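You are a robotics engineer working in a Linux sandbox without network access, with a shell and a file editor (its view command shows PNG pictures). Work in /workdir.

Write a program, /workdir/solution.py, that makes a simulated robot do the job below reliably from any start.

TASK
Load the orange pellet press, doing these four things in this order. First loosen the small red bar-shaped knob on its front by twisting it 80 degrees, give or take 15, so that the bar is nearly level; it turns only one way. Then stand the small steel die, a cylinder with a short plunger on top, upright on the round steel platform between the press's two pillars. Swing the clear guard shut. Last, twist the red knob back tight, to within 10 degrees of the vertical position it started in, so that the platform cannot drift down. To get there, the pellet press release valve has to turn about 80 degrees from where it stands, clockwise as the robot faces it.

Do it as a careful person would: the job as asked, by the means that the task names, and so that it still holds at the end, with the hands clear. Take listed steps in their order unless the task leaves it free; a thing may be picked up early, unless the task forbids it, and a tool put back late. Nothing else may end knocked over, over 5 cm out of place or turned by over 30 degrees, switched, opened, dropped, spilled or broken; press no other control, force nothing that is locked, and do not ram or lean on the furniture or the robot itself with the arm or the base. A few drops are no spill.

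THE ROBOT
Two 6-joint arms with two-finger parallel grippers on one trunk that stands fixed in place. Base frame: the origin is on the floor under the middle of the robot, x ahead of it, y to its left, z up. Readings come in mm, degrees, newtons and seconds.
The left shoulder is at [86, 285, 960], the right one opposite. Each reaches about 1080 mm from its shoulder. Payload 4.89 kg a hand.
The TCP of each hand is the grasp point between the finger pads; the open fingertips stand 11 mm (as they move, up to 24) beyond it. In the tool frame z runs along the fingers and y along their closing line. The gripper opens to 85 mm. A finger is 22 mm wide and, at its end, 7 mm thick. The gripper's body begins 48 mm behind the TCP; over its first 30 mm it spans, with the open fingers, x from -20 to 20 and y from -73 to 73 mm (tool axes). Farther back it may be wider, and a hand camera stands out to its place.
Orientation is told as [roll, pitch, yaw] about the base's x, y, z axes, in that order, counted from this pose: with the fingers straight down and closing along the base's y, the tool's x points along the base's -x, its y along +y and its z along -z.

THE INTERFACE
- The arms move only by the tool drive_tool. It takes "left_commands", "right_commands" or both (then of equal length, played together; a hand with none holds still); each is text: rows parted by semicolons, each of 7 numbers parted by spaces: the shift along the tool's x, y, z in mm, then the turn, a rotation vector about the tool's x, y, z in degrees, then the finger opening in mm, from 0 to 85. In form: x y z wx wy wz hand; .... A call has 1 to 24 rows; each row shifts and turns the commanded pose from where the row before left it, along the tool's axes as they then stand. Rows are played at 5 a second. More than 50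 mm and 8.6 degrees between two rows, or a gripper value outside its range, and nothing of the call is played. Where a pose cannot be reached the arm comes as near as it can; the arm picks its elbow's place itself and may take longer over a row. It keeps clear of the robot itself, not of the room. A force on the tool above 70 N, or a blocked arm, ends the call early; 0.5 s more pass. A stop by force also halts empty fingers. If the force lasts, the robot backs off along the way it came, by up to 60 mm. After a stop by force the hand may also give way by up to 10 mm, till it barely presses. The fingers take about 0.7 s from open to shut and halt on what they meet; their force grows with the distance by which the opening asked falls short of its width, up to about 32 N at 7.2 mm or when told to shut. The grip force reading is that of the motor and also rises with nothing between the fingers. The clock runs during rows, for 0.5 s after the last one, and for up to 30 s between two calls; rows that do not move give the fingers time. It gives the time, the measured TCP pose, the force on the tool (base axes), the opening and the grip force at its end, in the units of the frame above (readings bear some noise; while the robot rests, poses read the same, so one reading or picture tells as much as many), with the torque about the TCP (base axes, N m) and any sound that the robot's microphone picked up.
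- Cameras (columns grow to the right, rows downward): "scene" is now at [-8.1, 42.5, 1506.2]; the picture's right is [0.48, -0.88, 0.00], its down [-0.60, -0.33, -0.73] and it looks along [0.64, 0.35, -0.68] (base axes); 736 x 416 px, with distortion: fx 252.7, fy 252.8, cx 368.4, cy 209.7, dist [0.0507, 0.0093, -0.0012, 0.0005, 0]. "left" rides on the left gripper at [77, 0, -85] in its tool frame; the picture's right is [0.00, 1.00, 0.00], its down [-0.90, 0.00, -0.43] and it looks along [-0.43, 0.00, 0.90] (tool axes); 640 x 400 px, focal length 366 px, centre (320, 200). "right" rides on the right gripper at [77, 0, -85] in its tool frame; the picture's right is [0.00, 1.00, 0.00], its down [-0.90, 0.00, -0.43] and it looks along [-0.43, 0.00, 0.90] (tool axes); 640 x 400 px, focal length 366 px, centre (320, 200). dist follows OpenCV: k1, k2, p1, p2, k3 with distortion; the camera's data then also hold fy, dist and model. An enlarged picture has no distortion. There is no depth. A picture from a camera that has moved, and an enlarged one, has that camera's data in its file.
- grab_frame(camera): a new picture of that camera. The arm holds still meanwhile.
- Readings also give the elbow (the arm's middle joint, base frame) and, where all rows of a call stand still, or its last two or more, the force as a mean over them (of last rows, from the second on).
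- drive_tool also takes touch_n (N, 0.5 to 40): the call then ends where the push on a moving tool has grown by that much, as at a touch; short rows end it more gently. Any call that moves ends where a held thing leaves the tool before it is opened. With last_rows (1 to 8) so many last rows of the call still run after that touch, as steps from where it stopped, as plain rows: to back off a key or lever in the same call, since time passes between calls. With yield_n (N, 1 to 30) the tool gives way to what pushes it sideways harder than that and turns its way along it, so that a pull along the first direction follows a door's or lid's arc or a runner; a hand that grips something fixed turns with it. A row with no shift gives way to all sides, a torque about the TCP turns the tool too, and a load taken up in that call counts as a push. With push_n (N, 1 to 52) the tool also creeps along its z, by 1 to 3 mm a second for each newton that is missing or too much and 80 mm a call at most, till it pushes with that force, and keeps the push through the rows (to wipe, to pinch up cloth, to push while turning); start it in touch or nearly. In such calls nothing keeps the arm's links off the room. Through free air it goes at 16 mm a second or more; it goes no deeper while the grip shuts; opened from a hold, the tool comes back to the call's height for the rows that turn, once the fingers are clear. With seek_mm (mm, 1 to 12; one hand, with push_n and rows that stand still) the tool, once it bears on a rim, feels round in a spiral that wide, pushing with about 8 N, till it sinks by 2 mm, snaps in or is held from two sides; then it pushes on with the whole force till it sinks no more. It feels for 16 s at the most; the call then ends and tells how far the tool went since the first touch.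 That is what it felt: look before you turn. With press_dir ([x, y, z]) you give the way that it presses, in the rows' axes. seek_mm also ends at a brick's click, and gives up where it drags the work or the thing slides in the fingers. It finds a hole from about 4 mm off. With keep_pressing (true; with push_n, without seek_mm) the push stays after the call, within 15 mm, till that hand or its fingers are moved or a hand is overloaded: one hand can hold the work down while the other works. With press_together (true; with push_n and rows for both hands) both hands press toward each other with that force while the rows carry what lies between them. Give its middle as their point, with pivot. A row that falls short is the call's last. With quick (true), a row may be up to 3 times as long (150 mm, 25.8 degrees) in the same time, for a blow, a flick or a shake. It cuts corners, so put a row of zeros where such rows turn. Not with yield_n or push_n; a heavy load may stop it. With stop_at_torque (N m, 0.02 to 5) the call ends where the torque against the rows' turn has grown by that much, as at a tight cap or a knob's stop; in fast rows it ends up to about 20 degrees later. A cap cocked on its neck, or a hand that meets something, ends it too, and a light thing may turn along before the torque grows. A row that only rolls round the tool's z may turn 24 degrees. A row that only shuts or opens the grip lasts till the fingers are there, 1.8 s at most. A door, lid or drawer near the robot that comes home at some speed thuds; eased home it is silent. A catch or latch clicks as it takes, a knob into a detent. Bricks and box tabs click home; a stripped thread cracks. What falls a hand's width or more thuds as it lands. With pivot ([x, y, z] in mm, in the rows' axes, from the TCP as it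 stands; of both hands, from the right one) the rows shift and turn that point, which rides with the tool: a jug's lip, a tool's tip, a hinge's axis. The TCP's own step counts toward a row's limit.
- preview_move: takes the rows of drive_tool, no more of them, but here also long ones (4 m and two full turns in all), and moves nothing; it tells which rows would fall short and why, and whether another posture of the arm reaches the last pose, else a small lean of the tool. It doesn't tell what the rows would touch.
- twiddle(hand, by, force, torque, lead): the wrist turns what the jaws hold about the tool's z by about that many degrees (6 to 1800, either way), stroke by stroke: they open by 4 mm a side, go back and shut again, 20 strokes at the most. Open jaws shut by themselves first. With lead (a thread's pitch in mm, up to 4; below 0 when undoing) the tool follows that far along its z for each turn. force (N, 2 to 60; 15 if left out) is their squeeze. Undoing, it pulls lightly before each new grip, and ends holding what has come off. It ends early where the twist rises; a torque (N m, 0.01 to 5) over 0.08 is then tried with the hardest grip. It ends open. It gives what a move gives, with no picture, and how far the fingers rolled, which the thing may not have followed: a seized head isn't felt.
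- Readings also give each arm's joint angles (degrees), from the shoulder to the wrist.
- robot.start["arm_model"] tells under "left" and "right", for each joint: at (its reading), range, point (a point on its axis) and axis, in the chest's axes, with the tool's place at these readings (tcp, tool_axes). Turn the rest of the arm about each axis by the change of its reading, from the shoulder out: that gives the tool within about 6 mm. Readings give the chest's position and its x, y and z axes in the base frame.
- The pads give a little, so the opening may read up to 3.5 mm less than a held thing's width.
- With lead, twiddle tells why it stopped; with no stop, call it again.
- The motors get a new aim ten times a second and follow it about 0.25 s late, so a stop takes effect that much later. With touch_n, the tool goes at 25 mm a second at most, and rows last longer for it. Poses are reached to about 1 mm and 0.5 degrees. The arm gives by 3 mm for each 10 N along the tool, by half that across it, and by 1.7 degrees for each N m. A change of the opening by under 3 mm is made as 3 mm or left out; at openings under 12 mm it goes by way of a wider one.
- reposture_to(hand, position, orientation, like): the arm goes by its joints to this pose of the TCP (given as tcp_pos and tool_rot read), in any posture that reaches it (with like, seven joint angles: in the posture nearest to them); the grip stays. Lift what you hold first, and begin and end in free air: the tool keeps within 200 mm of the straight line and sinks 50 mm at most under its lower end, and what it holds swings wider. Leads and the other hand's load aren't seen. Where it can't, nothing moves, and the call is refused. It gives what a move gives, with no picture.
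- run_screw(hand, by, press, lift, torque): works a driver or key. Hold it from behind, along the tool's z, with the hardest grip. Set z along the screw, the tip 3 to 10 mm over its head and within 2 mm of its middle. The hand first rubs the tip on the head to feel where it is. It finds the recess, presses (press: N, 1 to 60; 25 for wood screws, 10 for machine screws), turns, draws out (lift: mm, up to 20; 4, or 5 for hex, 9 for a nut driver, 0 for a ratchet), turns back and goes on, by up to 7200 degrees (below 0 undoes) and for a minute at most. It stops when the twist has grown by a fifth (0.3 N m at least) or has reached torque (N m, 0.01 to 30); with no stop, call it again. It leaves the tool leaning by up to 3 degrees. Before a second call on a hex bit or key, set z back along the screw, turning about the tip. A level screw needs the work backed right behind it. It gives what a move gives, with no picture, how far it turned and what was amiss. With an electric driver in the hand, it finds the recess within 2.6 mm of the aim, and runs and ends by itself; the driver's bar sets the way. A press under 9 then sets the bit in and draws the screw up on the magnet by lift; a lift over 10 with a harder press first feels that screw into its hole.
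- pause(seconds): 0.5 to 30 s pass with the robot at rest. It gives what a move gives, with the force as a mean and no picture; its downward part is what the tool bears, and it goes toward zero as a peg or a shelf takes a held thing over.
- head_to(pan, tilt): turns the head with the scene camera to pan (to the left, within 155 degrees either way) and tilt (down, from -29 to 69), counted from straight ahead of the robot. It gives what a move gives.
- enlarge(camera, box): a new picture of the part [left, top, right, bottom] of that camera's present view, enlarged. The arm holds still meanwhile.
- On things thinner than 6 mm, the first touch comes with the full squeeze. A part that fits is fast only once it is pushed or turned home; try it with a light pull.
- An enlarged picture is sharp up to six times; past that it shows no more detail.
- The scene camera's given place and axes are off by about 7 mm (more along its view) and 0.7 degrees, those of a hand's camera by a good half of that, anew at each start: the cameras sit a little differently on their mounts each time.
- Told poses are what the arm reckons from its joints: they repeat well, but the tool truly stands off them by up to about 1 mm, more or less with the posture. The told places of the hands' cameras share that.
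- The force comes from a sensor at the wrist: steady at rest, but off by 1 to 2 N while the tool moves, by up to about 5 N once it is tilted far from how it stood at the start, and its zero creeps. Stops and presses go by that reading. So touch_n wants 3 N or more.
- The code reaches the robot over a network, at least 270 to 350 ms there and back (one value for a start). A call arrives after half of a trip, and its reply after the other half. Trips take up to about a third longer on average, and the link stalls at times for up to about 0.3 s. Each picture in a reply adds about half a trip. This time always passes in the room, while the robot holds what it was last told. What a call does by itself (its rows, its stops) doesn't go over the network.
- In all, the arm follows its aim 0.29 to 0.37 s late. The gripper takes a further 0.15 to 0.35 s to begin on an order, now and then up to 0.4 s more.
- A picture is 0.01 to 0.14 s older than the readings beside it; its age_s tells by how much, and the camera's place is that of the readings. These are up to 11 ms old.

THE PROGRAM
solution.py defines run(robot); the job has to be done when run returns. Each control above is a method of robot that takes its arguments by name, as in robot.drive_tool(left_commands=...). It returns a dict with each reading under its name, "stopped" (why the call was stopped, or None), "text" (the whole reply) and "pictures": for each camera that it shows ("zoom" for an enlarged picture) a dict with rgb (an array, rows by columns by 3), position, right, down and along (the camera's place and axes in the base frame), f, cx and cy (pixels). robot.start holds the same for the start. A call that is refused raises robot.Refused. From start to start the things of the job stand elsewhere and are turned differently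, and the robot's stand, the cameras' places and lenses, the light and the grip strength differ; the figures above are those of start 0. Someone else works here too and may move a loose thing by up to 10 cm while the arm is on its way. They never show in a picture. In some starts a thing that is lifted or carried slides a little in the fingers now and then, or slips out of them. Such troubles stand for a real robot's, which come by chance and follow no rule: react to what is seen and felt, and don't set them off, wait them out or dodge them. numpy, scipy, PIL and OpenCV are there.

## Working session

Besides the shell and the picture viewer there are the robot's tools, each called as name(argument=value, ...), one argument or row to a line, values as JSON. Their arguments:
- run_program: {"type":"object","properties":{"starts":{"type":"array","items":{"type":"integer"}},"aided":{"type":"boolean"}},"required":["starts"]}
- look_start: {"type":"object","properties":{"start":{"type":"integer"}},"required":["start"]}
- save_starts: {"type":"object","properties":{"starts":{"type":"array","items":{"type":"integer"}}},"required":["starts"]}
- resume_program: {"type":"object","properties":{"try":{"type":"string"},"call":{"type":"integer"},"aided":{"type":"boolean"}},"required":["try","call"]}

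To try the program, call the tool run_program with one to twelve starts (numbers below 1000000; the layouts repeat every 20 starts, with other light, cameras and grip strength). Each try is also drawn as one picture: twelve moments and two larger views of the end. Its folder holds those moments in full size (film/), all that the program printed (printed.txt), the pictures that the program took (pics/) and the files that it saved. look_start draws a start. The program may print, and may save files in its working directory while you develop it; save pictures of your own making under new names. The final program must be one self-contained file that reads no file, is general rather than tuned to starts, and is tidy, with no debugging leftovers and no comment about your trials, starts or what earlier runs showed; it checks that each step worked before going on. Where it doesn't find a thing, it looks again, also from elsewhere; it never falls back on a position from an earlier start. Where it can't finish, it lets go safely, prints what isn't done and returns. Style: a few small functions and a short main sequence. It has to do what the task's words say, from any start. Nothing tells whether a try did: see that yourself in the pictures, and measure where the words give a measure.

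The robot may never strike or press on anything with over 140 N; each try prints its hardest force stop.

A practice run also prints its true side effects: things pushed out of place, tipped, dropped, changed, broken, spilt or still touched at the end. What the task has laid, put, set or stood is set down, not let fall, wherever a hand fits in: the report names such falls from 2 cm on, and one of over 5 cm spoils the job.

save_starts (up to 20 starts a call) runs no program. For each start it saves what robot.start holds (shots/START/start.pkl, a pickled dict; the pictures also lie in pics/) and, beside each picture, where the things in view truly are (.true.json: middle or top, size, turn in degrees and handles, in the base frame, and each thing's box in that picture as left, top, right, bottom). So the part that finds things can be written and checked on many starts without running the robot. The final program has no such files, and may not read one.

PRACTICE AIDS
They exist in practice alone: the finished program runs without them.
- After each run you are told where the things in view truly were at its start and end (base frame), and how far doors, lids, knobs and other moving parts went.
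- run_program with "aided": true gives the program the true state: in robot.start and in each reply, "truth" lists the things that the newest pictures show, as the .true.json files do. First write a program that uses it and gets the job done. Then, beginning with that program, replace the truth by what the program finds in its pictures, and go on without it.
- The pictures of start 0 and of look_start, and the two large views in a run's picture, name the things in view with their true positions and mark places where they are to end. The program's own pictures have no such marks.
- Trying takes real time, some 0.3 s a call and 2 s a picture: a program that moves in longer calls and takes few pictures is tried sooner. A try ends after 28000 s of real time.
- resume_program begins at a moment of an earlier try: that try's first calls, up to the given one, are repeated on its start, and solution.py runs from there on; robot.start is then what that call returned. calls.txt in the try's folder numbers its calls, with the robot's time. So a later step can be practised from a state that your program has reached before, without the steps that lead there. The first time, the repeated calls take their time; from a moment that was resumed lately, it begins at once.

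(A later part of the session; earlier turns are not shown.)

```bash
cd /workdir; sed -n 1,420p solution.py
```

```text
"""Load the pellet press: loosen the valve, stand the die on the platform, shut the guard, tighten the valve.

Lengths are in mm and angles in degrees. Poses are 4x4 matrices in the press frame: its origin is on
the floor under the platform, x leads into the press, y to its left and z up. The press is found in
the pictures; the sizes below describe it, the fixed furniture round it, the die and the robot.
"""
import itertools
from collections import namedtuple
from contextlib import suppress
from operator import itemgetter

import cv2
import numpy as np
from numpy.linalg import inv, norm
from scipy.spatial.transform import Rotation

X, Y, Z = 0, 1, 2
SIDE, OTHER = {"left": 1, "right": -1}, {"left": "right", "right": "left"}

BENCH_TOP, PRESS_TOP, PLATFORM_TOP = 850, 970, 998
BODY = (-130, -200, BENCH_TOP), (130, 130, PRESS_TOP)
BEAM = (-40, -120, 1110), (70, 120, 1160)
BENCH = (-320, -2500, 0), (400, 300, BENCH_TOP)
MILL = (-81, -1050, BENCH_TOP), (81, -539, 958)
VALVE_AT, VALVE_BAR = (-156, -60, 910), ((-8, -6, -22), (8, 6, 22))
HINGE_AT, GUARD_PANE = (-72, 113, 0), ((-3, -226, 975), (3, 0, 1105))
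VALVE_LOOSE, VALVE_TIGHT, GUARD_OPEN = 80, 0, 110
DIE_RADIUS, DIE_HEIGHT, PLUNGER_RADIUS, PLUNGER_TOP = 28, 45, 12.5, 69
FALLEN_TILTS = 90, 125                  # a fallen die rests on its side, or on its rim and its plunger


class Trouble(Exception):
    """A step did not go as planned."""


# ---------------------------------------------------------------- poses

def shift(x=0.0, y=0.0, z=0.0):
    """Translations as 4x4 matrices; the arguments may be arrays."""
    step = np.stack(np.broadcast_arrays(x, y, z), -1)
    pose = np.tile(np.eye(4), step.shape[:-1] + (1, 1))
    pose[..., :3, 3] = step
    return pose


def spin(axis, degrees):
    """Turns about the axis X, Y or Z as 4x4 matrices; the angle may be an array."""
    angle = np.radians(degrees)
    pose = np.tile(np.eye(4), np.shape(angle) + (1, 1))
    i, j = (axis + 1) % 3, (axis + 2) % 3
    pose[..., i, i] = pose[..., j, j] = np.cos(angle)
    pose[..., j, i], pose[..., i, j] = np.sin(angle), -np.sin(angle)
    return pose


def rigid(position, rotation_vector):
    pose = shift(*position)
    pose[:3, :3] = Rotation.from_rotvec(rotation_vector, degrees=True).as_matrix()
    return pose


def apply(pose, points):
    return points @ np.swapaxes(pose[..., :3, :3], -1, -2) + pose[..., None, :3, 3]


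def unit(vectors):
    return vectors / np.linalg.norm(vectors, axis=-1, keepdims=True)


def grid(*ranges):
    """One flat array for each range, together holding every combination."""
    return [values.ravel() for values in np.meshgrid(*ranges, indexing="ij")]


# ---------------------------------------------------------------- the arms

FINGERS_DOWN = spin(Y, 180)
FINGERS_AHEAD = spin(Y, -90) @ spin(X, 180)
HAND_CAMERA = shift(77, 0, -85) @ spin(Y, -25.5)
JOINT_LOW = np.array([-167, -92, 4, -63, -167, -173])
JOINT_HIGH = np.array([167, 109, 161, 270, 167, 173])
JOINT_STEP = np.array([2.5, 2.5, 3.5, 6.0, 6.0, 7.0])
REST = np.array([-10.0, -25.0, 95.0, -30.0, -90.0, 0.0])


def aim(heading, dip):
    """The tool's axes with the fingers along a heading, dipped below level, and the camera on top."""
    return spin(Z, heading) @ spin(Y, dip) @ FINGERS_AHEAD


def link_poses(hand, joints):
    """Base-frame poses of the shoulder, upper arm, forearm, wrist and tool."""
    side, q = SIDE[hand], np.moveaxis(joints, -1, 0)
    shoulder = shift(60, 420 * side, 960) @ spin(Z, -side * q[0])
    upper = shoulder @ spin(Y, q[1])
    fore = upper @ shift(z=425) @ spin(Y, q[2])
    wrist = fore @ shift(0, -134 * side, 392) @ spin(Y, -q[3])
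    tool = wrist @ shift(x=100) @ spin(X, side * (q[4] - 90)) @ spin(Z, side * q[5]) @ shift(z=-242) @ FINGERS_DOWN
    return shoulder, upper, fore, wrist, tool


def solve_joints(hand, flip, pose):
    """Joint angles for base-frame tool poses, with the wrist flipped to +1 or -1; NaN where out of reach."""
    side, along = SIDE[hand], pose[..., :3, 2]
    centre = pose[..., :3, 3] - 242 * along - [60, 420 * side, 960]
    with np.errstate(invalid="ignore", divide="ignore"):
        heading = np.arctan2(centre[..., 1], centre[..., 0]) + side * np.arcsin(134 / norm(centre[..., :2], axis=-1))
        to_plane = spin(Z, -np.degrees(heading))[..., :3, :3]
        centre, along, tool_x = (np.einsum("...ij,...j", to_plane, v) for v in (centre, along, pose[..., :3, 0]))
        pitch = np.arctan2(-flip * along[..., 0], -flip * along[..., 2])
        link = np.stack([np.cos(pitch), 0 * pitch, -np.sin(pitch)], -1)
        out, _, up = np.moveaxis(centre - 100 * link, -1, 0)
        elbow = np.arccos((out ** 2 + up ** 2 - 425 ** 2 - 392 ** 2) / (2 * 425 * 392))
        lift = np.arctan2(out, up) - np.arctan2(392 * np.sin(elbow), 425 + 392 * np.cos(elbow))
        bend = flip * np.arccos(np.clip(-side * along[..., 1], -1, 1))
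        roll = np.arctan2(side * (tool_x * np.cross(along, link)).sum(-1), -(tool_x * link).sum(-1))
        joints = np.degrees(np.stack([-side * heading, lift, elbow, lift + elbow - pitch, bend, roll], -1))
        joints[..., 3] = (joints[..., 3] + 76) % 360 - 76
    return joints


def fingertip(opening):
    """How far the fingertips stand beyond the TCP."""
    return np.sqrt(57.15 ** 2 - (opening / 2 - 4.8) ** 2) - 32.5


def arm_balls(hand, joints, opening):
    """Balls (x, y, z, radius) in the base frame that cover the shoulder and upper arm, the forearm, and the rest."""
    inward, half, tip = -SIDE[hand], opening / 2, fingertip(opening)
    finger = [(7, half + 3.5, tip - 4, 4), (6, half + 6, tip - 25, 7), (6, half + 22, tip - 46, 9),
              (6, 54 + opening / 9, -63 - opening / 5.5, 9)]
    links = (
        [(0, 0, -110, 75), (0, 0, 10, 70), (0, 70 * inward, 0, 70)],
        [(0, 140 * inward, z, 72 if z in (0, 425) else 58) for z in np.linspace(0, 425, 7)],
        [(0, 0, 0, 68), (0, 70 * inward, 0, 68), (0, 0, 60, 55), (0, 7 * inward, 392, 66), (0, 70 * inward, 392, 45)]
        + [(0, 7 * inward, z, 55) for z in np.linspace(90, 360, 10)],
        [(x, 0, 0, 47) for x in (-22, 40)],
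        [(0, 0, z, 44) for z in (-264, -225)] + [(0, 0, z, 39) for z in (-185, -150, -115)]
        + [(0, 0, -70, 25), (80, 0, -92, 20)] + [(-50, y, z, 6) for y in (-10, 10) for z in (-80, -108)]
        + [(i * x, j * y, z, r) for x, y, z, r in finger for i in (1, -1) for j in (1, -1)])
    balls = []
    for pose, link in zip(link_poses(hand, joints), map(np.array, links)):
        centres = apply(pose, link[:, :3])
        balls.append(np.concatenate([centres, np.broadcast_to(link[:, 3:], centres.shape[:-1] + (1,))], -1))
    return np.concatenate(balls[:2], -2), balls[2], np.concatenate(balls[3:], -2)


def gaps_to_balls(balls, others):
    a, b = balls[..., :3], others[..., :3]
    squared = (a * a).sum(-1)[..., :, None] + (b * b).sum(-1)[..., None, :] - 2 * a @ np.swapaxes(b, -1, -2)
    return (np.sqrt(np.abs(squared)) - others[..., None, :, 3]).min(-1) - balls[..., 3]


Solid = namedtuple("Solid", "pose half rounded")


def box(low, high, pose=np.eye(4)):
    return Solid(pose @ shift(*np.add(low, high) / 2), np.subtract(high, low) / 2, False)


def post(x, y, low, high, radius):
    return Solid(shift(x, y, (low + high) / 2), np.array([radius, (high - low) / 2]), True)


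def gaps_to_solids(balls, solids):
    centres, nearest = balls[..., :3].reshape(-1, 3).T.astype(np.float32), np.inf
    for pose, half, rounded in solids:
        into = inv(pose).astype(np.float32)
        local = np.abs(into[:3, :3] @ centres + into[:3, 3:])
        outside = (np.stack([norm(local[:2], axis=0), local[2]]) if rounded else local) - np.float32(half)[:, None]
        nearest = np.minimum(nearest, norm(np.maximum(outside, 0), axis=0) + np.minimum(outside.max(0), 0))
    return nearest.reshape(balls.shape[:-1]) - balls[..., 3]


# ---------------------------------------------------------------- the robot and what it knows

TRUNK = [box((-130, -600, 740), (165, 600, 797)), box((-120, -30, 797), (-20, 30, 1450)),
         box((-130, -110, 1430), (50, 110, 1620))]
FIXTURES = {
    "bench": box(*BENCH), "body": box(*BODY), "beam": box(BEAM[0], (70, 120, 1176)),
    "left pillar": post(20, 90, PRESS_TOP, 1110, 16), "right pillar": post(20, -90, PRESS_TOP, 1110, 16),
    "platform": post(0, 0, PRESS_TOP, PLATFORM_TOP, 42), "anvil": post(0, 0, 1075, 1110, 22),
    "gauge": box((-165, 14, 866), (-130, 106, 958)), "valve": box((-166, -84, 886), (-130, -36, 934)),
    "lever": box((-17, -17, -20), (17, 17, 385), shift(90, -170, 1015) @ spin(Y, -47)),
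    "mill": box(*MILL), "motor": box((-120, -1050, 850), (130, -800, 1010)),
    "wall": box((380, -2500, 0), (500, 1200, 2500)), "shelf": box((180, -700, 1500), (400, 300, 2000)),
    "cabinet": box((-700, 700, 0), (400, 1200, 2000))}


def valve_pose(angle):
    return shift(*VALVE_AT) @ spin(X, angle)


def guard_pose(angle):
    return shift(*HINGE_AT) @ spin(Z, -angle)


def die_pose(states):
    """The frame of the die's foot. A state is the place under its middle, where it leans to, and how far."""
    x, y, z, heading, tilt = np.moveaxis(states, -1, 0)
    middle = DIE_HEIGHT / 2 * np.abs(np.cos(np.radians(tilt))) + DIE_RADIUS * np.sin(np.radians(tilt))
    return shift(x, y, z + middle) @ spin(Z, heading) @ spin(Y, tilt) @ shift(z=-DIE_HEIGHT / 2)


class Cell:
    """The robot, its latest readings, and what it has found out about the bench."""

    def __init__(self, robot):
        self.robot, self.now = robot, dict(robot.start)
        self.opening = dict.fromkeys(SIDE, 85.0)
        self.press = dict.fromkeys(("scene", *SIDE), np.eye(4))     # the press in the base frame, as each camera has it
        self.mount = {}                 # how each checked camera truly sits, counted from its told pose
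        self.things = {}                # the solids that the arms keep off, by name
        self.refused = {hand: [] for hand in SIDE}                  # postures that the robot would not take
        self.valve = VALVE_TIGHT
        self.rng = np.random.default_rng(0)

    @property
    def surveyed(self):
        return [hand for hand in SIDE if hand in self.mount]

    def call(self, control, **arguments):
        try:
            reply = getattr(self.robot, control)(**arguments)
        except self.robot.Refused as refusal:
            raise Trouble(f"{control} was refused: {refusal}") from refusal
        self.now.update(reply)
        return reply

    def joints(self, hand):
        return np.delete(self.now[f"{hand}_joint angles"], 2)

    def tool(self, hand):
        turned = Rotation.from_euler("xyz", self.now[f"{hand}_tool_rot"], degrees=True).as_rotvec(degrees=True)
        return inv(self.press[hand]) @ rigid(self.now[f"{hand}_tcp_pos"], turned) @ FINGERS_DOWN

    def drive(self, hand, poses, step=45.0, turn=8.0, still=0, **options):
        """Move the tool straight through the poses; returns why it was stopped, or None."""
        rows, here = [], self.tool(hand)
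        for there in poses:
            change = inv(here) @ there
            twist = Rotation.from_matrix(change[:3, :3]).as_rotvec(degrees=True)
            count = int(max(norm(change[:3, 3]) / step, norm(twist) / turn)) + 1
            for done in range(count):
                rows.append([*Rotation.from_rotvec(-twist * done / count, degrees=True).apply(change[:3, 3] / count),
                             *twist / count])
            here = there
        rows = [" ".join(f"{v:.3f}" for v in (*row, self.opening[hand])) for row in rows + [[0] * 6] * still]
        for first in range(0, len(rows), 24):
            reply = self.call("drive_tool", **{f"{hand}_commands": ";".join(rows[first:first + 24])}, **options)
            if "out of reach" in reply["text"]:
                raise Trouble(f"the {hand} hand fell short")
            if reply["stopped"]:
                return reply["stopped"]
        return None

    def move(self, hand, poses, **options):
        """Like drive, for moves that must not be stopped."""
        stopped = self.drive(hand, poses, **options)
        if stopped:
            raise Trouble(f"the {hand} hand was stopped: {stopped}")

    def reposture(self, hand, joints, splits=2):
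        """Go by the joints, never stopping with the wrist straight; a hop that is refused is made in halves."""
        joints = np.array([*joints[:4], np.copysign(max(abs(joints[4]), 6), joints[4]), joints[5]])
        pose = link_poses(hand, joints)[-1] @ FINGERS_DOWN
        angles = Rotation.from_matrix(pose[:3, :3]).as_euler("xyz", degrees=True)
        try:
            stopped = self.call("reposture_to", hand=hand, position=pose[:3, 3].tolist(), orientation=angles.tolist(),
                                like=np.insert(joints, 2, 0).tolist())["stopped"]
        except Trouble:
            if not splits:
                raise
            self.reposture(hand, (self.joints(hand) + joints) / 2, splits - 1)
            stopped = self.reposture(hand, joints, splits - 1)
        if stopped or np.abs(self.joints(hand) - joints).max() > 12:
            self.refused[hand].append(joints)
            raise Trouble(f"the {hand} arm did not get where it should: {stopped or 'it took another posture'}")

    def grip(self, hand, opening):
        """Set the fingers; returns their width."""
        self.opening[hand] = opening
        self.drive(hand, [], still=3)
        return self.now[f"{hand}_grip_width"]

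    def risk(self, hand, joints, opening, skip=(), load=None, other_arm=REST, margin=0):
        """How near the postures come to any obstacle or limit: about 0 in the clear, over BLOCKED in touch.

        Things named in skip don't count; load is a ball, in the tool's frame, that the hand carries;
        margin is the extra room that each posture must leave to the solids.
        """
        valid = ((joints > JOINT_LOW) & (joints < JOINT_HIGH)).all(-1)
        for refused in self.refused[hand]:
            valid &= np.abs(joints - refused).max(-1) > 12
        risk, joints = np.full(valid.shape, 10 * BLOCKED), joints[valid]
        if not len(joints):
            return risk
        upper, fore, lower = arm_balls(hand, joints, opening)
        if load is not None:
            centre = apply(link_poses(hand, joints)[-1], load[None, :3])
            lower = np.concatenate([lower, np.insert(centre, 3, load[3], -1)], -2)
        moving = np.concatenate([upper[:, 5:], fore, lower], -2)
        solids = [(self.press[hand] @ pose, *shape) for name, (pose, *shape) in self.things.items() if name not in skip]
        gaps = np.concatenate([
            gaps_to_solids(moving, TRUNK + solids) - np.broadcast_to(margin, valid.shape)[valid, None],
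            gaps_to_balls(moving, np.concatenate(arm_balls(OTHER[hand], other_arm, 85))) - 20,
            gaps_to_balls(lower, upper) - 10,
            gaps_to_balls(lower[:, 7:], fore)], -1)
        least = gaps.min(-1)
        strained = np.exp(-joints[:, 2] / 10) + np.exp(np.minimum(-joints[:, 1] - 52, 20) / 7)
        risk[valid] = (np.exp(-np.maximum(gaps, 0) / 10).sum(-1) + strained
                       + np.where(least < 1, BLOCKED - least + 1, 0))
        return risk


# ---------------------------------------------------------------- planning

BLOCKED = 100.0
Plan = namedtuple("Plan", "cost hand flip path joints")


def path_costs(cell, hand, flip, paths, opening, skip=()):
    """The joints along each of the paths (options x poses) and its cost, which is BLOCKED or more if it won't do."""
    joints = solve_joints(hand, flip, cell.press[hand] @ paths)
    smooth = (np.abs(np.diff(joints, axis=1)) < 45).all((1, 2)) & np.isfinite(joints).all((1, 2))
    cost = np.full(len(paths), 10 * BLOCKED)
    q = joints[smooth]
    near_singular = np.exp(-(90 - np.abs(np.abs(q[..., 4]) - 90)) / 8) * 8
    far = np.abs(q[:, 0] - cell.joints(hand)).max(-1) / 500
    cost[smooth] = (cell.risk(hand, q, opening, skip) + near_singular).max(1) + far
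    return joints, cost


def choose(cell, paths, opening, bias=0.0, hands=tuple(SIDE), skip=()):
    """The hand, wrist flip and path with the most room."""
    plans = []
    for hand, flip in itertools.product(hands, (-1, 1)):
        joints, cost = path_costs(cell, hand, flip, paths, opening, skip)
        index = np.argmin(cost + bias)
        plans.append(Plan((cost + bias)[index], hand, flip, paths[index], joints[index]))
    best = min(plans, key=lambda plan: plan.cost)
    if best.cost >= BLOCKED:
        raise Trouble("no hand has room to get there")
    return best


def trace(corners, step):
    """States along a line of corners, at most a step apart."""
    return np.concatenate([corners[:1]] + [np.linspace(a, b, int(norm((b - a) / step)) + 2)[1:]
                                           for a, b in zip(corners, corners[1:])])


def route(rng, straight, step, risk_of):
    """Shift the inner corners of a line until it is clear; where that gets stuck, begin anew from a wider detour."""
    def rate(corners):
        risks = risk_of(trace(corners, step))
        return risks.sum() + 0.03 * len(risks), risks.max(), corners

    def bend(corners, spread):
        chosen = rng.random((len(corners) - 2, 1)) < 0.7
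        shifts = chosen * spread * step * rng.normal(size=(rng.choice([1, len(chosen)]), len(step)))
        return corners + np.pad(shifts, ((1, 1), (0, 0)))

    enough = min(1.5, risk_of(straight[[0, -1]]).max() + 0.2)
    limit = max(BLOCKED, risk_of(straight[:1])[0] + 0.2)
    for detour in (0, 6, 12, 12, 18, 18):
        best = min((rate(bend(straight, detour)) for _ in range(1 + 8 * detour)), key=itemgetter(0))
        for _ in range(400):
            if best[1] < enough and not detour:
                break
            pull, spread = [(0, 1), (0, 3), (0, 8), (0.6, 0)][rng.integers(4)]
            corners = best[2] + pull * rng.random(straight.shape) ** 2 * (straight - best[2])
            best = min(best, rate(bend(corners, spread)), key=itemgetter(0))
        if best[1] < limit:
            return best[2]
    raise Trouble("no clear way was found")


def travel(cell, hand, goal):
    """Bring the empty hand to the joint angles. Such moves are fast, so they give everything a wide berth."""
    def risk_of(joints):
        steps = np.arange(len(joints))
        margin = 6 * np.minimum(steps, steps[::-1]).clip(max=4)
        return cell.risk(hand, joints, cell.opening[hand], other_arm=cell.joints(OTHER[hand]), margin=margin)

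    start = cell.joints(hand)
    if not np.isfinite(goal).all():
        raise Trouble(f"the place is out of the {hand} hand's reach")
    if np.abs(start - goal).max() < 1.5:
        return
    corners = route(cell.rng, np.linspace(start, goal, 4), JOINT_STEP, risk_of)
    for joints in trace(corners, 12 * JOINT_STEP)[1:]:
        cell.reposture(hand, joints)


def withdraw(cell, hand, distance):
    """Draw the hand away from its work: straight back if there is room, else more upward or outward."""
    here = cell.tool(hand)
    upward, outward = grid((0, 0.5, 1.5, 5), (0, 1))
    ways = unit(np.column_stack([-outward, 0 * upward, upward]) - here[:3, 2])
    paths = shift(*ways.T[..., None] * np.linspace(0.2, 1, 5) * distance) @ here
    joints = solve_joints(hand, np.sign(cell.joints(hand)[4]), cell.press[hand] @ paths)
    cost = cell.risk(hand, joints, cell.opening[hand]).sum(1) + 3 * (upward + outward)
    cell.move(hand, paths[cost.argmin(), -1:], step=20)


def rest(cell, but=None):
    for hand in sorted(set(SIDE) - {but}, reverse=True):
        travel(cell, hand, REST)


# ---------------------------------------------------------------- outlines
# An outline is an array (2, points, 3): points on visible edges, and the same a little farther along the edge.

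def join(*outlines):
    return np.concatenate(outlines, 1)


def line(start, end, count=10):
    points = np.linspace(start, end, count + 2)[1:-1]
```

run_program(
  starts=[500,503,504,505,506,507,508,509,510,511,525,536],
)

```text
start 500: the program ran to its end; ended at 263 s after 131 calls; force stops 0; side effects: none; picture: runs/036_start500/film.png
truly, at the start (base frame, mm): pellet press release valve middle [749.0, 190.0, 910.0], turned to 0.0 degrees (shut 0.0, open 90.0); filled pellet die middle [966.0, -26.0, 872.0], turned 93.0 degrees; pellet press ram top [900.0, 250.0, 998.0], turned -90.0 degrees; pellet press guard middle [720.0, 403.0, 1040.0], turned to 110.0 degrees (shut 0.0, open 110.0)
truly, at the end (base frame, mm): pellet press release valve middle [749.0, 190.0, 910.0], turned to 1.2 degrees (shut 0.0, open 90.0); filled pellet die middle [899.0, 251.0, 1020.0], turned 106.0 degrees; pellet press ram top [900.0, 250.0, 998.0], turned -90.0 degrees; pellet press guard middle [828.0, 248.0, 1040.0], turned to 0.0 degrees (shut 0.0, open 110.0)
truly, parts that move: pellet press release valve turns from 0 (shut) to 90 (open) degrees: 0 at the start, 0 to 79.3 on the way, 1.2 at the end; pellet press guard turns from 0 (shut) to 110 (open) degrees: 110 at the start, 0 to 110 on the way, 0 at the end; pellet press pump lever turns from 0 (shut) to 32 (open) degrees: -0 at the start, -0 to -0 on the way, -0 at the end; pellet press gauge needle turns from 0 (shut) to 245 (open) degrees: -0 at the start, -0 to -0 on the way, -0 at the end; pellet press ram slides from 0 (shut) to 16 (open) mm: -0 at the start, -0 to -0 on the way, -0 at the end; powder bench first top drawer slides from 0 (shut) to 370 (open) mm: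 0 at the start, 0 to 0 on the way, 0 at the end; die plunger slides from 0 (shut) to 4 (open) mm: 0 at the start, 0 to 0.1 on the way, 0.1 at the end; powder bench first upper drawer slides from 0 (shut) to 370 (open) mm: 0 at the start, 0 to 0 on the way, 0 at the end
The press is loaded.

start 503: the program ran to its end; ended at 260 s after 133 calls; force stops 0; side effects: none; picture: runs/036_start503/film.png
truly, at the start (base frame, mm): pellet press release valve middle [749.0, 240.0, 910.0], turned to 0.0 degrees (shut 0.0, open 90.0); filled pellet die middle [838.0, -136.0, 872.0], turned -80.0 degrees; pellet press ram top [900.0, 300.0, 998.0], turned -90.0 degrees; pellet press guard middle [720.0, 453.0, 1040.0], turned to 110.0 degrees (shut 0.0, open 110.0); pellet press pump lever middle [814.0, 130.0, 1178.0], turned to -0.0 degrees (shut 0.0, open 32.0); pellet press gauge needle middle [742.0, 364.0, 909.0], turned to -0.0 degrees (shut 0.0, open 245.0)
truly, at the end (base frame, mm): pellet press release valve middle [749.0, 240.0, 910.0], turned to 1.2 degrees (shut 0.0, open 90.0); filled pellet die middle [899.0, 300.0, 1020.0], turned -43.0 degrees; pellet press ram top [900.0, 300.0, 998.0], turned -90.0 degrees; pellet press guard middle [828.0, 298.0, 1040.0], turned to 0.0 degrees (shut 0.0, open 110.0); pellet press pump lever middle [814.0, 130.0, 1178.0], turned to -0.0 degrees (shut 0.0, open 32.0)
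truly, parts that move: pellet press release valve turns from 0 (shut) to 90 (open) degrees: 0 at the start, 0 to 79.2 on the way, 1.2 at the end; pellet press guard turns from 0 (shut) to 110 (open) degrees: 110 at the start, 0 to 110 on the way, 0 at the end; pellet press pump lever turns from 0 (shut) to 32 (open) degrees: -0 at the start, -0 to -0 on the way, -0 at the end; pellet press gauge needle turns from 0 (shut) to 245 (open) degrees: -0 at the start, -0 to -0 on the way, -0 at the end; pellet press ram slides from 0 (shut) to 16 (open) mm: -0 at the start, -0 to -0 on the way, -0 at the end; powder bench first top drawer slides from 0 (shut) to 370 (open) mm: 0 at the start, 0 to 0 on the way, 0 at the end; die plunger slides from 0 (shut) to 4 (open) mm: 0 at the start, 0 to 0.4 on the way, 0.4 at the end; powder bench first upper drawer slides from 0 (shut) to 370 (open) mm: 0 at the start, 0 to 0 on the way, 0 at the end
Looking for the die again: the left hand was stopped: stopped in row 13 (left hand): the held thing left the tool; the commanded pose is now the measured one
The press is loaded.

start 504: the program ran to its end; ended at 248 s after 132 calls; force stops 0; side effects: none; picture: runs/036_start504/film.png
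truly, at the start (base frame, mm): pellet press release valve middle [799.0, 140.0, 910.0], turned to 0.0 degrees (shut 0.0, open 90.0); filled pellet die middle [989.0, -252.0, 872.0], turned 102.0 degrees; pellet press ram top [950.0, 200.0, 998.0], turned -90.0 degrees; pellet press guard middle [770.0, 353.0, 1040.0], turned to 110.0 degrees (shut 0.0, open 110.0)
truly, at the end (base frame, mm): pellet press release valve middle [799.0, 140.0, 910.0], turned to 1.1 degrees (shut 0.0, open 90.0); filled pellet die middle [950.0, 200.0, 1020.0], turned 157.0 degrees; pellet press ram top [950.0, 200.0, 998.0], turned -90.0 degrees; pellet press guard middle [878.0, 198.0, 1040.0], turned to 0.0 degrees (shut 0.0, open 110.0)
truly, parts that move: pellet press release valve turns from 0 (shut) to 90 (open) degrees: 0 at the start, 0 to 79.2 on the way, 1.1 at the end; pellet press guard turns from 0 (shut) to 110 (open) degrees: 110 at the start, 0 to 110 on the way, 0 at the end; pellet press pump lever turns from 0 (shut) to 32 (open) degrees: -0 at the start, -0 to -0 on the way, -0 at the end; pellet press gauge needle turns from 0 (shut) to 245 (open) degrees: -0 at the start, -0 to -0 on the way, -0 at the end; pellet press ram slides from 0 (shut) to 16 (open) mm: -0 at the start, -0 to -0 on the way, -0 at the end; powder bench first top drawer slides from 0 (shut) to 370 (open) mm: 0 at the start, 0 to 0 on the way, 0 at the end; powder bench first upper drawer slides from 0 (shut) to 370 (open) mm: 0 at the start, 0 to 0 on the way, 0 at the end; die plunger slides from 0 (shut) to 4 (open) mm: 0 at the start, 0 to 0.1 on the way, 0.1 at the end
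The press is loaded.

start 505: the program ran to its end; ended at 386 s after 184 calls; force stops 0; side effects: none; picture: runs/036_start505/film.png
truly, at the start (base frame, mm): pellet press release valve middle [799.0, 140.0, 910.0], turned to 0.0 degrees (shut 0.0, open 90.0); filled pellet die middle [1051.0, -72.0, 872.0], turned 35.0 degrees; pellet press ram top [950.0, 200.0, 998.0], turned -90.0 degrees; pellet press guard middle [770.0, 353.0, 1040.0], turned to 110.0 degrees (shut 0.0, open 110.0); pellet press pump lever middle [864.0, 30.0, 1178.0], turned to -0.0 degrees (shut 0.0, open 32.0); pellet press gauge needle middle [792.0, 264.0, 909.0], turned to -0.0 degrees (shut 0.0, open 245.0); milling jar middle [750.0, -300.0, 910.0], turned -90.0 degrees
truly, at the end (base frame, mm): pellet press release valve middle [799.0, 140.0, 910.0], turned to 1.1 degrees (shut 0.0, open 90.0); filled pellet die middle [948.0, 200.0, 1020.0], turned 14.0 degrees; pellet press ram top [950.0, 200.0, 998.0], turned -90.0 degrees; pellet press guard middle [878.0, 198.0, 1040.0], turned to 0.0 degrees (shut 0.0, open 110.0)
truly, parts that move: pellet press release valve turns from 0 (shut) to 90 (open) degrees: 0 at the start, 0 to 79.1 on the way, 1.1 at the end; pellet press guard turns from 0 (shut) to 110 (open) degrees: 110 at the start, 0 to 110 on the way, 0 at the end; pellet press pump lever turns from 0 (shut) to 32 (open) degrees: -0 at the start, -0 to -0 on the way, -0 at the end; pellet press gauge needle turns from 0 (shut) to 245 (open) degrees: -0 at the start, -0 to -0 on the way, -0 at the end; pellet press ram slides from 0 (shut) to 16 (open) mm: -0 at the start, -0 to -0 on the way, -0 at the end; powder bench first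 top drawer slides from 0 (shut) to 370 (open) mm: 0 at the start, 0 to 0 on the way, 0 at the end; die plunger slides from 0 (shut) to 4 (open) mm: 0 at the start, 0 to 1.5 on the way, 1.5 at the end; powder bench first upper drawer slides from 0 (shut) to 370 (open) mm: 0 at the start, 0 to 0 on the way, 0 at the end
Looking for the die again: the right hand was stopped: stopped in row 7 (right hand): the held thing left the tool; the commanded pose is now the measured one
Looking for the die again: the fingers shut to 0.0 mm, not on the die
Looking for the die again: the left hand was stopped: stopped in row 7 (left hand): the held thing left the tool; the commanded pose is now the measured one
The press is loaded.

start 506: the program ran to its end; ended at 300 s after 152 calls; force stops 0; side effects: none; picture: runs/036_start506/film.png
truly, at the start (base frame, mm): pellet press release valve middle [849.0, 190.0, 910.0], turned to 0.0 degrees (shut 0.0, open 90.0); filled pellet die middle [948.0, -91.0, 872.0], turned 54.0 degrees; pellet press ram top [1000.0, 250.0, 998.0], turned -90.0 degrees; pellet press guard middle [820.0, 403.0, 1040.0], turned to 110.0 degrees (shut 0.0, open 110.0)
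truly, at the end (base frame, mm): pellet press release valve middle [849.0, 190.0, 910.0], turned to 0.9 degrees (shut 0.0, open 90.0); filled pellet die middle [1000.0, 252.0, 1020.0], turned 88.0 degrees; pellet press ram top [1000.0, 250.0, 998.0], turned -90.0 degrees; pellet press guard middle [928.0, 248.0, 1040.0], turned to 0.0 degrees (shut 0.0, open 110.0)
truly, parts that move: pellet press release valve turns from 0 (shut) to 90 (open) degrees: 0 at the start, 0 to 79 on the way, 0.9 at the end; pellet press guard turns from 0 (shut) to 110 (open) degrees: 110 at the start, 0 to 110 on the way, 0 at the end; pellet press pump lever turns from 0 (shut) to 32 (open) degrees: -0 at the start, -0 to -0 on the way, -0 at the end; pellet press gauge needle turns from 0 (shut) to 245 (open) degrees: -0 at the start, -0 to -0 on the way, -0 at the end; pellet press ram slides from 0 (shut) to 16 (open) mm: -0 at the start, -0 to -0 on the way, -0 at the end; powder bench first top drawer slides from 0 (shut) to 370 (open) mm: 0 at the start, 0 to 0 on the way, 0 at the end; die plunger slides from 0 (shut) to 4 (open) mm: 0 at the start, 0 to 0.6 on the way, 0.6 at the end; powder bench first upper drawer slides from 0 (shut) to 370 (open) mm: 0 at the start, 0 to 0 on the way, 0 at the end
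Looking for the die again: the left hand was stopped: stopped in row 7 (left hand): the held thing left the tool; the commanded pose is now the measured one
Looking for the die again: the left hand was stopped: stopped in row 8 (left hand): the held thing left the tool; the commanded pose is now the measured one
Looking for the die again: the left hand was stopped: stopped in row 6 (left hand): the held thing left the tool; the commanded pose is now the measured one
The press is loaded.

start 507: the program ran to its end; ended at 272 s after 140 calls; force stops 0; side effects: none; picture: runs/036_start507/film.png
truly, at the start (base frame, mm): pellet press release valve middle [749.0, 140.0, 910.0], turned to 0.0 degrees (shut 0.0, open 90.0); filled pellet die middle [920.0, -61.0, 872.0], turned -55.0 degrees; pellet press ram top [900.0, 200.0, 998.0], turned -90.0 degrees; pellet press guard middle [720.0, 353.0, 1040.0], turned to 110.0 degrees (shut 0.0, open 110.0)
truly, at the end (base frame, mm): pellet press release valve middle [749.0, 140.0, 910.0], turned to 0.9 degrees (shut 0.0, open 90.0); filled pellet die middle [900.0, 201.0, 1020.0], turned -58.0 degrees; pellet press ram top [900.0, 200.0, 998.0], turned -90.0 degrees; pellet press guard middle [828.0, 198.0, 1040.0], turned to 0.0 degrees (shut 0.0, open 110.0)
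truly, parts that move: pellet press release valve turns from 0 (shut) to 90 (open) degrees: 0 at the start, 0 to 79.4 on the way, 0.9 at the end; pellet press guard turns from 0 (shut) to 110 (open) degrees: 110 at the start, 0 to 110 on the way, 0 at the end; pellet press pump lever turns from 0 (shut) to 32 (open) degrees: -0 at the start, -0 to -0 on the way, -0 at the end; pellet press gauge needle turns from 0 (shut) to 245 (open) degrees: -0 at the start, -0 to -0 on the way, -0 at the end; pellet press ram slides from 0 (shut) to 16 (open) mm: -0 at the start, -0 to -0 on the way, -0 at the end; die plunger slides from 0 (shut) to 4 (open) mm: 0 at the start, 0 to 0.1 on the way, 0.1 at the end; powder bench first top drawer slides from 0 (shut) to 370 (open) mm: 0 at the start, 0 to 0 on the way, 0 at the end; powder bench first upper drawer slides from 0 (shut) to 370 (open) mm: 0 at the start, 0 to 0 on the way, 0 at the end
The press is loaded.

start 508: the program ran to its end; ended at 196 s after 100 calls; force stops 0; side effects: none; picture: runs/036_start508/film.png
truly, at the start (base frame, mm): pellet press release valve middle [799.0, 140.0, 910.0], turned to 0.0 degrees (shut 0.0, open 90.0); filled pellet die middle [841.0, -175.0, 872.0], turned -36.0 degrees; pellet press ram top [950.0, 200.0, 998.0], turned -90.0 degrees; pellet press guard middle [770.0, 353.0, 1040.0], turned to 110.0 degrees (shut 0.0, open 110.0); pellet press gauge needle middle [792.0, 264.0, 909.0], turned to -0.0 degrees (shut 0.0, open 245.0)
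truly, at the end (base frame, mm): pellet press release valve middle [799.0, 140.0, 910.0], turned to 1.0 degrees (shut 0.0, open 90.0); filled pellet die middle [949.0, 199.0, 1020.0], turned -1.0 degrees; pellet press ram top [950.0, 200.0, 998.0], turned -90.0 degrees; pellet press guard middle [878.0, 198.0, 1040.0], turned to 0.0 degrees (shut 0.0, open 110.0)
truly, parts that move: pellet press release valve turns from 0 (shut) to 90 (open) degrees: 0 at the start, 0 to 79.2 on the way, 1 at the end; pellet press guard turns from 0 (shut) to 110 (open) degrees: 110 at the start, 0 to 110 on the way, 0 at the end; pellet press gauge needle turns from 0 (shut) to 245 (open) degrees: -0 at the start, -0 to -0 on the way, -0 at the end; pellet press pump lever turns from 0 (shut) to 32 (open) degrees: -0 at the start, -0 to -0 on the way, -0 at the end; pellet press ram slides from 0 (shut) to 16 (open) mm: -0 at the start, -0 to -0 on the way, -0 at the end; powder bench first top drawer slides from 0 (shut) to 370 (open) mm: 0 at the start, 0 to 0 on the way, 0 at the end; die plunger slides from 0 (shut) to 4 (open) mm: 0 at the start, 0 to 0.1 on the way, 0.1 at the end; powder bench first upper drawer slides from 0 (shut) to 370 (open) mm: 0 at the start, 0 to 0 on the way, 0 at the end
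The press is loaded.

start 509: the program ran to its end; ended at 244 s after 119 calls; force stops 0; side effects: none; picture: runs/036_start509/film.png
truly, at the start (base frame, mm): pellet press release valve middle [899.0, 140.0, 910.0], turned to 0.0 degrees (shut 0.0, open 90.0); filled pellet die middle [938.0, -136.0, 872.0], turned 54.0 degrees; pellet press ram top [1050.0, 200.0, 998.0], turned -90.0 degrees; pellet press guard middle [870.0, 353.0, 1040.0], turned to 110.0 degrees (shut 0.0, open 110.0)
truly, at the end (base frame, mm): pellet press release valve middle [899.0, 140.0, 910.0], turned to 1.7 degrees (shut 0.0, open 90.0); filled pellet die middle [1049.0, 200.0, 1020.0], turned 72.0 degrees; pellet press ram top [1050.0, 200.0, 998.0], turned -90.0 degrees; pellet press guard middle [978.0, 198.0, 1040.0], turned to 0.0 degrees (shut 0.0, open 110.0)
truly, parts that move: pellet press release valve turns from 0 (shut) to 90 (open) degrees: 0 at the start, 0 to 78.8 on the way, 1.7 at the end; pellet press guard turns from 0 (shut) to 110 (open) degrees: 110 at the start, 0 to 110 on the way, 0 at the end; pellet press pump lever turns from 0 (shut) to 32 (open) degrees: -0 at the start, -0 to -0 on the way, -0 at the end; pellet press gauge needle turns from 0 (shut) to 245 (open) degrees: -0 at the start, -0 to -0 on the way, -0 at the end; pellet press ram slides from 0 (shut) to 16 (open) mm: -0 at the start, -0 to -0 on the way, -0 at the end; die plunger slides from 0 (shut) to 4 (open) mm: 0 at the start, 0 to 0.1 on the way, 0.1 at the end; powder bench first top drawer slides from 0 (shut) to 370 (open) mm: 0 at the start, 0 to 0 on the way, 0 at the end; powder bench first upper drawer slides from 0 (shut) to 370 (open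) mm: 0 at the start, 0 to 0 on the way, 0 at the end
The press is loaded.

start 510: the program ran to its end; ended at 258 s after 135 calls; force stops 0; side effects: none; picture: runs/036_start510/film.png
truly, at the start (base frame, mm): pellet press release valve middle [749.0, 140.0, 910.0], turned to 0.0 degrees (shut 0.0, open 90.0); filled pellet die middle [963.0, -233.0, 872.0], turned -123.0 degrees; pellet press ram top [900.0, 200.0, 998.0], turned -90.0 degrees; pellet press guard middle [720.0, 353.0, 1040.0], turned to 110.0 degrees (shut 0.0, open 110.0)
truly, at the end (base frame, mm): pellet press release valve middle [749.0, 140.0, 910.0], turned to 0.9 degrees (shut 0.0, open 90.0); filled pellet die middle [898.0, 202.0, 1020.0], turned -75.0 degrees; pellet press ram top [900.0, 200.0, 998.0], turned -90.0 degrees; pellet press guard middle [828.0, 198.0, 1040.0], turned to 0.0 degrees (shut 0.0, open 110.0)
truly, parts that move: pellet press release valve turns from 0 (shut) to 90 (open) degrees: 0 at the start, 0 to 79.1 on the way, 0.9 at the end; pellet press guard turns from 0 (shut) to 110 (open) degrees: 110 at the start, -0 to 110 on the way, 0 at the end; pellet press pump lever turns from 0 (shut) to 32 (open) degrees: -0 at the start, -0 to -0 on the way, -0 at the end; pellet press gauge needle turns from 0 (shut) to 245 (open) degrees: -0 at the start, -0 to -0 on the way, -0 at the end; pellet press ram slides from 0 (shut) to 16 (open) mm: -0 at the start, -0 to -0 on the way, -0 at the end; powder bench first top drawer slides from 0 (shut) to 370 (open) mm: 0 at the start, 0 to 0 on the way, 0 at the end; powder bench first upper drawer slides from 0 (shut) to 370 (open) mm: 0 at the start, 0 to 0 on the way, 0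 at the end; die plunger slides from 0 (shut) to 4 (open) mm: 0 at the start, 0 to 0.1 on the way, 0.1 at the end
The press is loaded.

start 511: the program ran to its end; ended at 254 s after 134 calls; force stops 0; side effects: none; picture: runs/036_start511/film.png
truly, at the start (base frame, mm): pellet press release valve middle [749.0, 140.0, 910.0], turned to 0.0 degrees (shut 0.0, open 90.0); filled pellet die middle [925.0, -141.0, 872.0], turned 155.0 degrees; pellet press ram top [900.0, 200.0, 998.0], turned -90.0 degrees; pellet press guard middle [720.0, 353.0, 1040.0], turned to 110.0 degrees (shut 0.0, open 110.0)
truly, at the end (base frame, mm): pellet press release valve middle [749.0, 140.0, 910.0], turned to -0.0 degrees (shut 0.0, open 90.0); filled pellet die middle [899.0, 200.0, 1020.0], turned -168.0 degrees; pellet press ram top [900.0, 200.0, 998.0], turned -90.0 degrees; pellet press guard middle [828.0, 198.0, 1040.0], turned to 0.0 degrees (shut 0.0, open 110.0)
truly, parts that move: pellet press release valve turns from 0 (shut) to 90 (open) degrees: 0 at the start, 0 to 71.9 on the way, -0 at the end; pellet press guard turns from 0 (shut) to 110 (open) degrees: 110 at the start, 0 to 110 on the way, 0 at the end; pellet press pump lever turns from 0 (shut) to 32 (open) degrees: -0 at the start, -0 to -0 on the way, -0 at the end; pellet press gauge needle turns from 0 (shut) to 245 (open) degrees: -0 at the start, -0 to -0 on the way, -0 at the end; pellet press ram slides from 0 (shut) to 16 (open) mm: -0 at the start, -0 to -0 on the way, -0 at the end; powder bench first top drawer slides from 0 (shut) to 370 (open) mm: 0 at the start, 0 to 0 on the way, 0 at the end; die plunger slides from 0 (shut) to 4 (open) mm: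 0 at the start, 0 to 0.1 on the way, 0.1 at the end; powder bench first upper drawer slides from 0 (shut) to 370 (open) mm: 0 at the start, 0 to 0 on the way, 0 at the end
The press is loaded.

start 525: the program ran to its end; ended at 297 s after 149 calls; force stops 0; side effects: none; picture: runs/036_start525/film.png
truly, at the start (base frame, mm): pellet press release valve middle [799.0, 140.0, 910.0], turned to 0.0 degrees (shut 0.0, open 90.0); filled pellet die middle [1051.0, -72.0, 872.0], turned 35.0 degrees; pellet press ram top [950.0, 200.0, 998.0], turned -90.0 degrees; pellet press guard middle [770.0, 353.0, 1040.0], turned to 110.0 degrees (shut 0.0, open 110.0)
truly, at the end (base frame, mm): pellet press release valve middle [799.0, 140.0, 910.0], turned to 0.9 degrees (shut 0.0, open 90.0); filled pellet die middle [949.0, 201.0, 1020.0], turned -17.0 degrees; pellet press ram top [950.0, 200.0, 998.0], turned -90.0 degrees; pellet press guard middle [878.0, 198.0, 1040.0], turned to 0.0 degrees (shut 0.0, open 110.0)
truly, parts that move: pellet press release valve turns from 0 (shut) to 90 (open) degrees: 0 at the start, 0 to 79 on the way, 0.9 at the end; pellet press guard turns from 0 (shut) to 110 (open) degrees: 110 at the start, 0 to 110 on the way, 0 at the end; pellet press pump lever turns from 0 (shut) to 32 (open) degrees: -0 at the start, -0 to -0 on the way, -0 at the end; pellet press gauge needle turns from 0 (shut) to 245 (open) degrees: -0 at the start, -0 to -0 on the way, -0 at the end; pellet press ram slides from 0 (shut) to 16 (open) mm: -0 at the start, -0 to -0 on the way, -0 at the end; powder bench first top drawer slides from 0 (shut) to 370 (open) mm: 0 at the start, 0 to 0 on the way, 0 at the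 end; die plunger slides from 0 (shut) to 4 (open) mm: 0 at the start, 0 to 0.1 on the way, 0.1 at the end; powder bench first upper drawer slides from 0 (shut) to 370 (open) mm: 0 at the start, 0 to 0 on the way, 0 at the end
The press is loaded.

start 536: the program ran to its end; ended at 244 s after 120 calls; force stops 0; side effects: none; picture: runs/036_start536/film.png
truly, at the start (base frame, mm): pellet press release valve middle [749.0, 190.0, 910.0], turned to 0.0 degrees (shut 0.0, open 90.0); filled pellet die middle [862.0, -17.0, 872.0], turned 160.0 degrees; pellet press ram top [900.0, 250.0, 998.0], turned -90.0 degrees; pellet press guard middle [720.0, 403.0, 1040.0], turned to 110.0 degrees (shut 0.0, open 110.0); pellet press pump lever middle [814.0, 80.0, 1178.0], turned to -0.0 degrees (shut 0.0, open 32.0); pellet press gauge needle middle [742.0, 314.0, 909.0], turned to -0.0 degrees (shut 0.0, open 245.0)
truly, at the end (base frame, mm): pellet press release valve middle [749.0, 190.0, 910.0], turned to 0.8 degrees (shut 0.0, open 90.0); filled pellet die middle [900.0, 250.0, 1020.0], turned 123.0 degrees; pellet press ram top [900.0, 250.0, 998.0], turned -90.0 degrees; pellet press guard middle [828.0, 248.0, 1040.0], turned to 0.0 degrees (shut 0.0, open 110.0)
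truly, parts that move: pellet press release valve turns from 0 (shut) to 90 (open) degrees: 0 at the start, 0 to 78.9 on the way, 0.8 at the end; pellet press guard turns from 0 (shut) to 110 (open) degrees: 110 at the start, 0 to 110 on the way, 0 at the end; pellet press pump lever turns from 0 (shut) to 32 (open) degrees: -0 at the start, -0 to -0 on the way, -0 at the end; pellet press gauge needle turns from 0 (shut) to 245 (open) degrees: -0 at the start, -0 to -0 on the way, -0 at the end; pellet press ram slides from 0 (shut) to 16 (open) mm: -0 at the start, -0 to -0 on the way, -0 at the end; die plunger slides from 0 (shut) to 4 (open) mm: 0 at the start, 0 to 0.1 on the way, 0.1 at the end; powder bench first top drawer slides from 0 (shut) to 370 (open) mm: 0 at the start, 0 to 0 on the way, 0 at the end; powder bench first upper drawer slides from 0 (shut) to 370 (open) mm: 0 at the start, 0 to 0 on the way, 0 at the end
The press is loaded.
```

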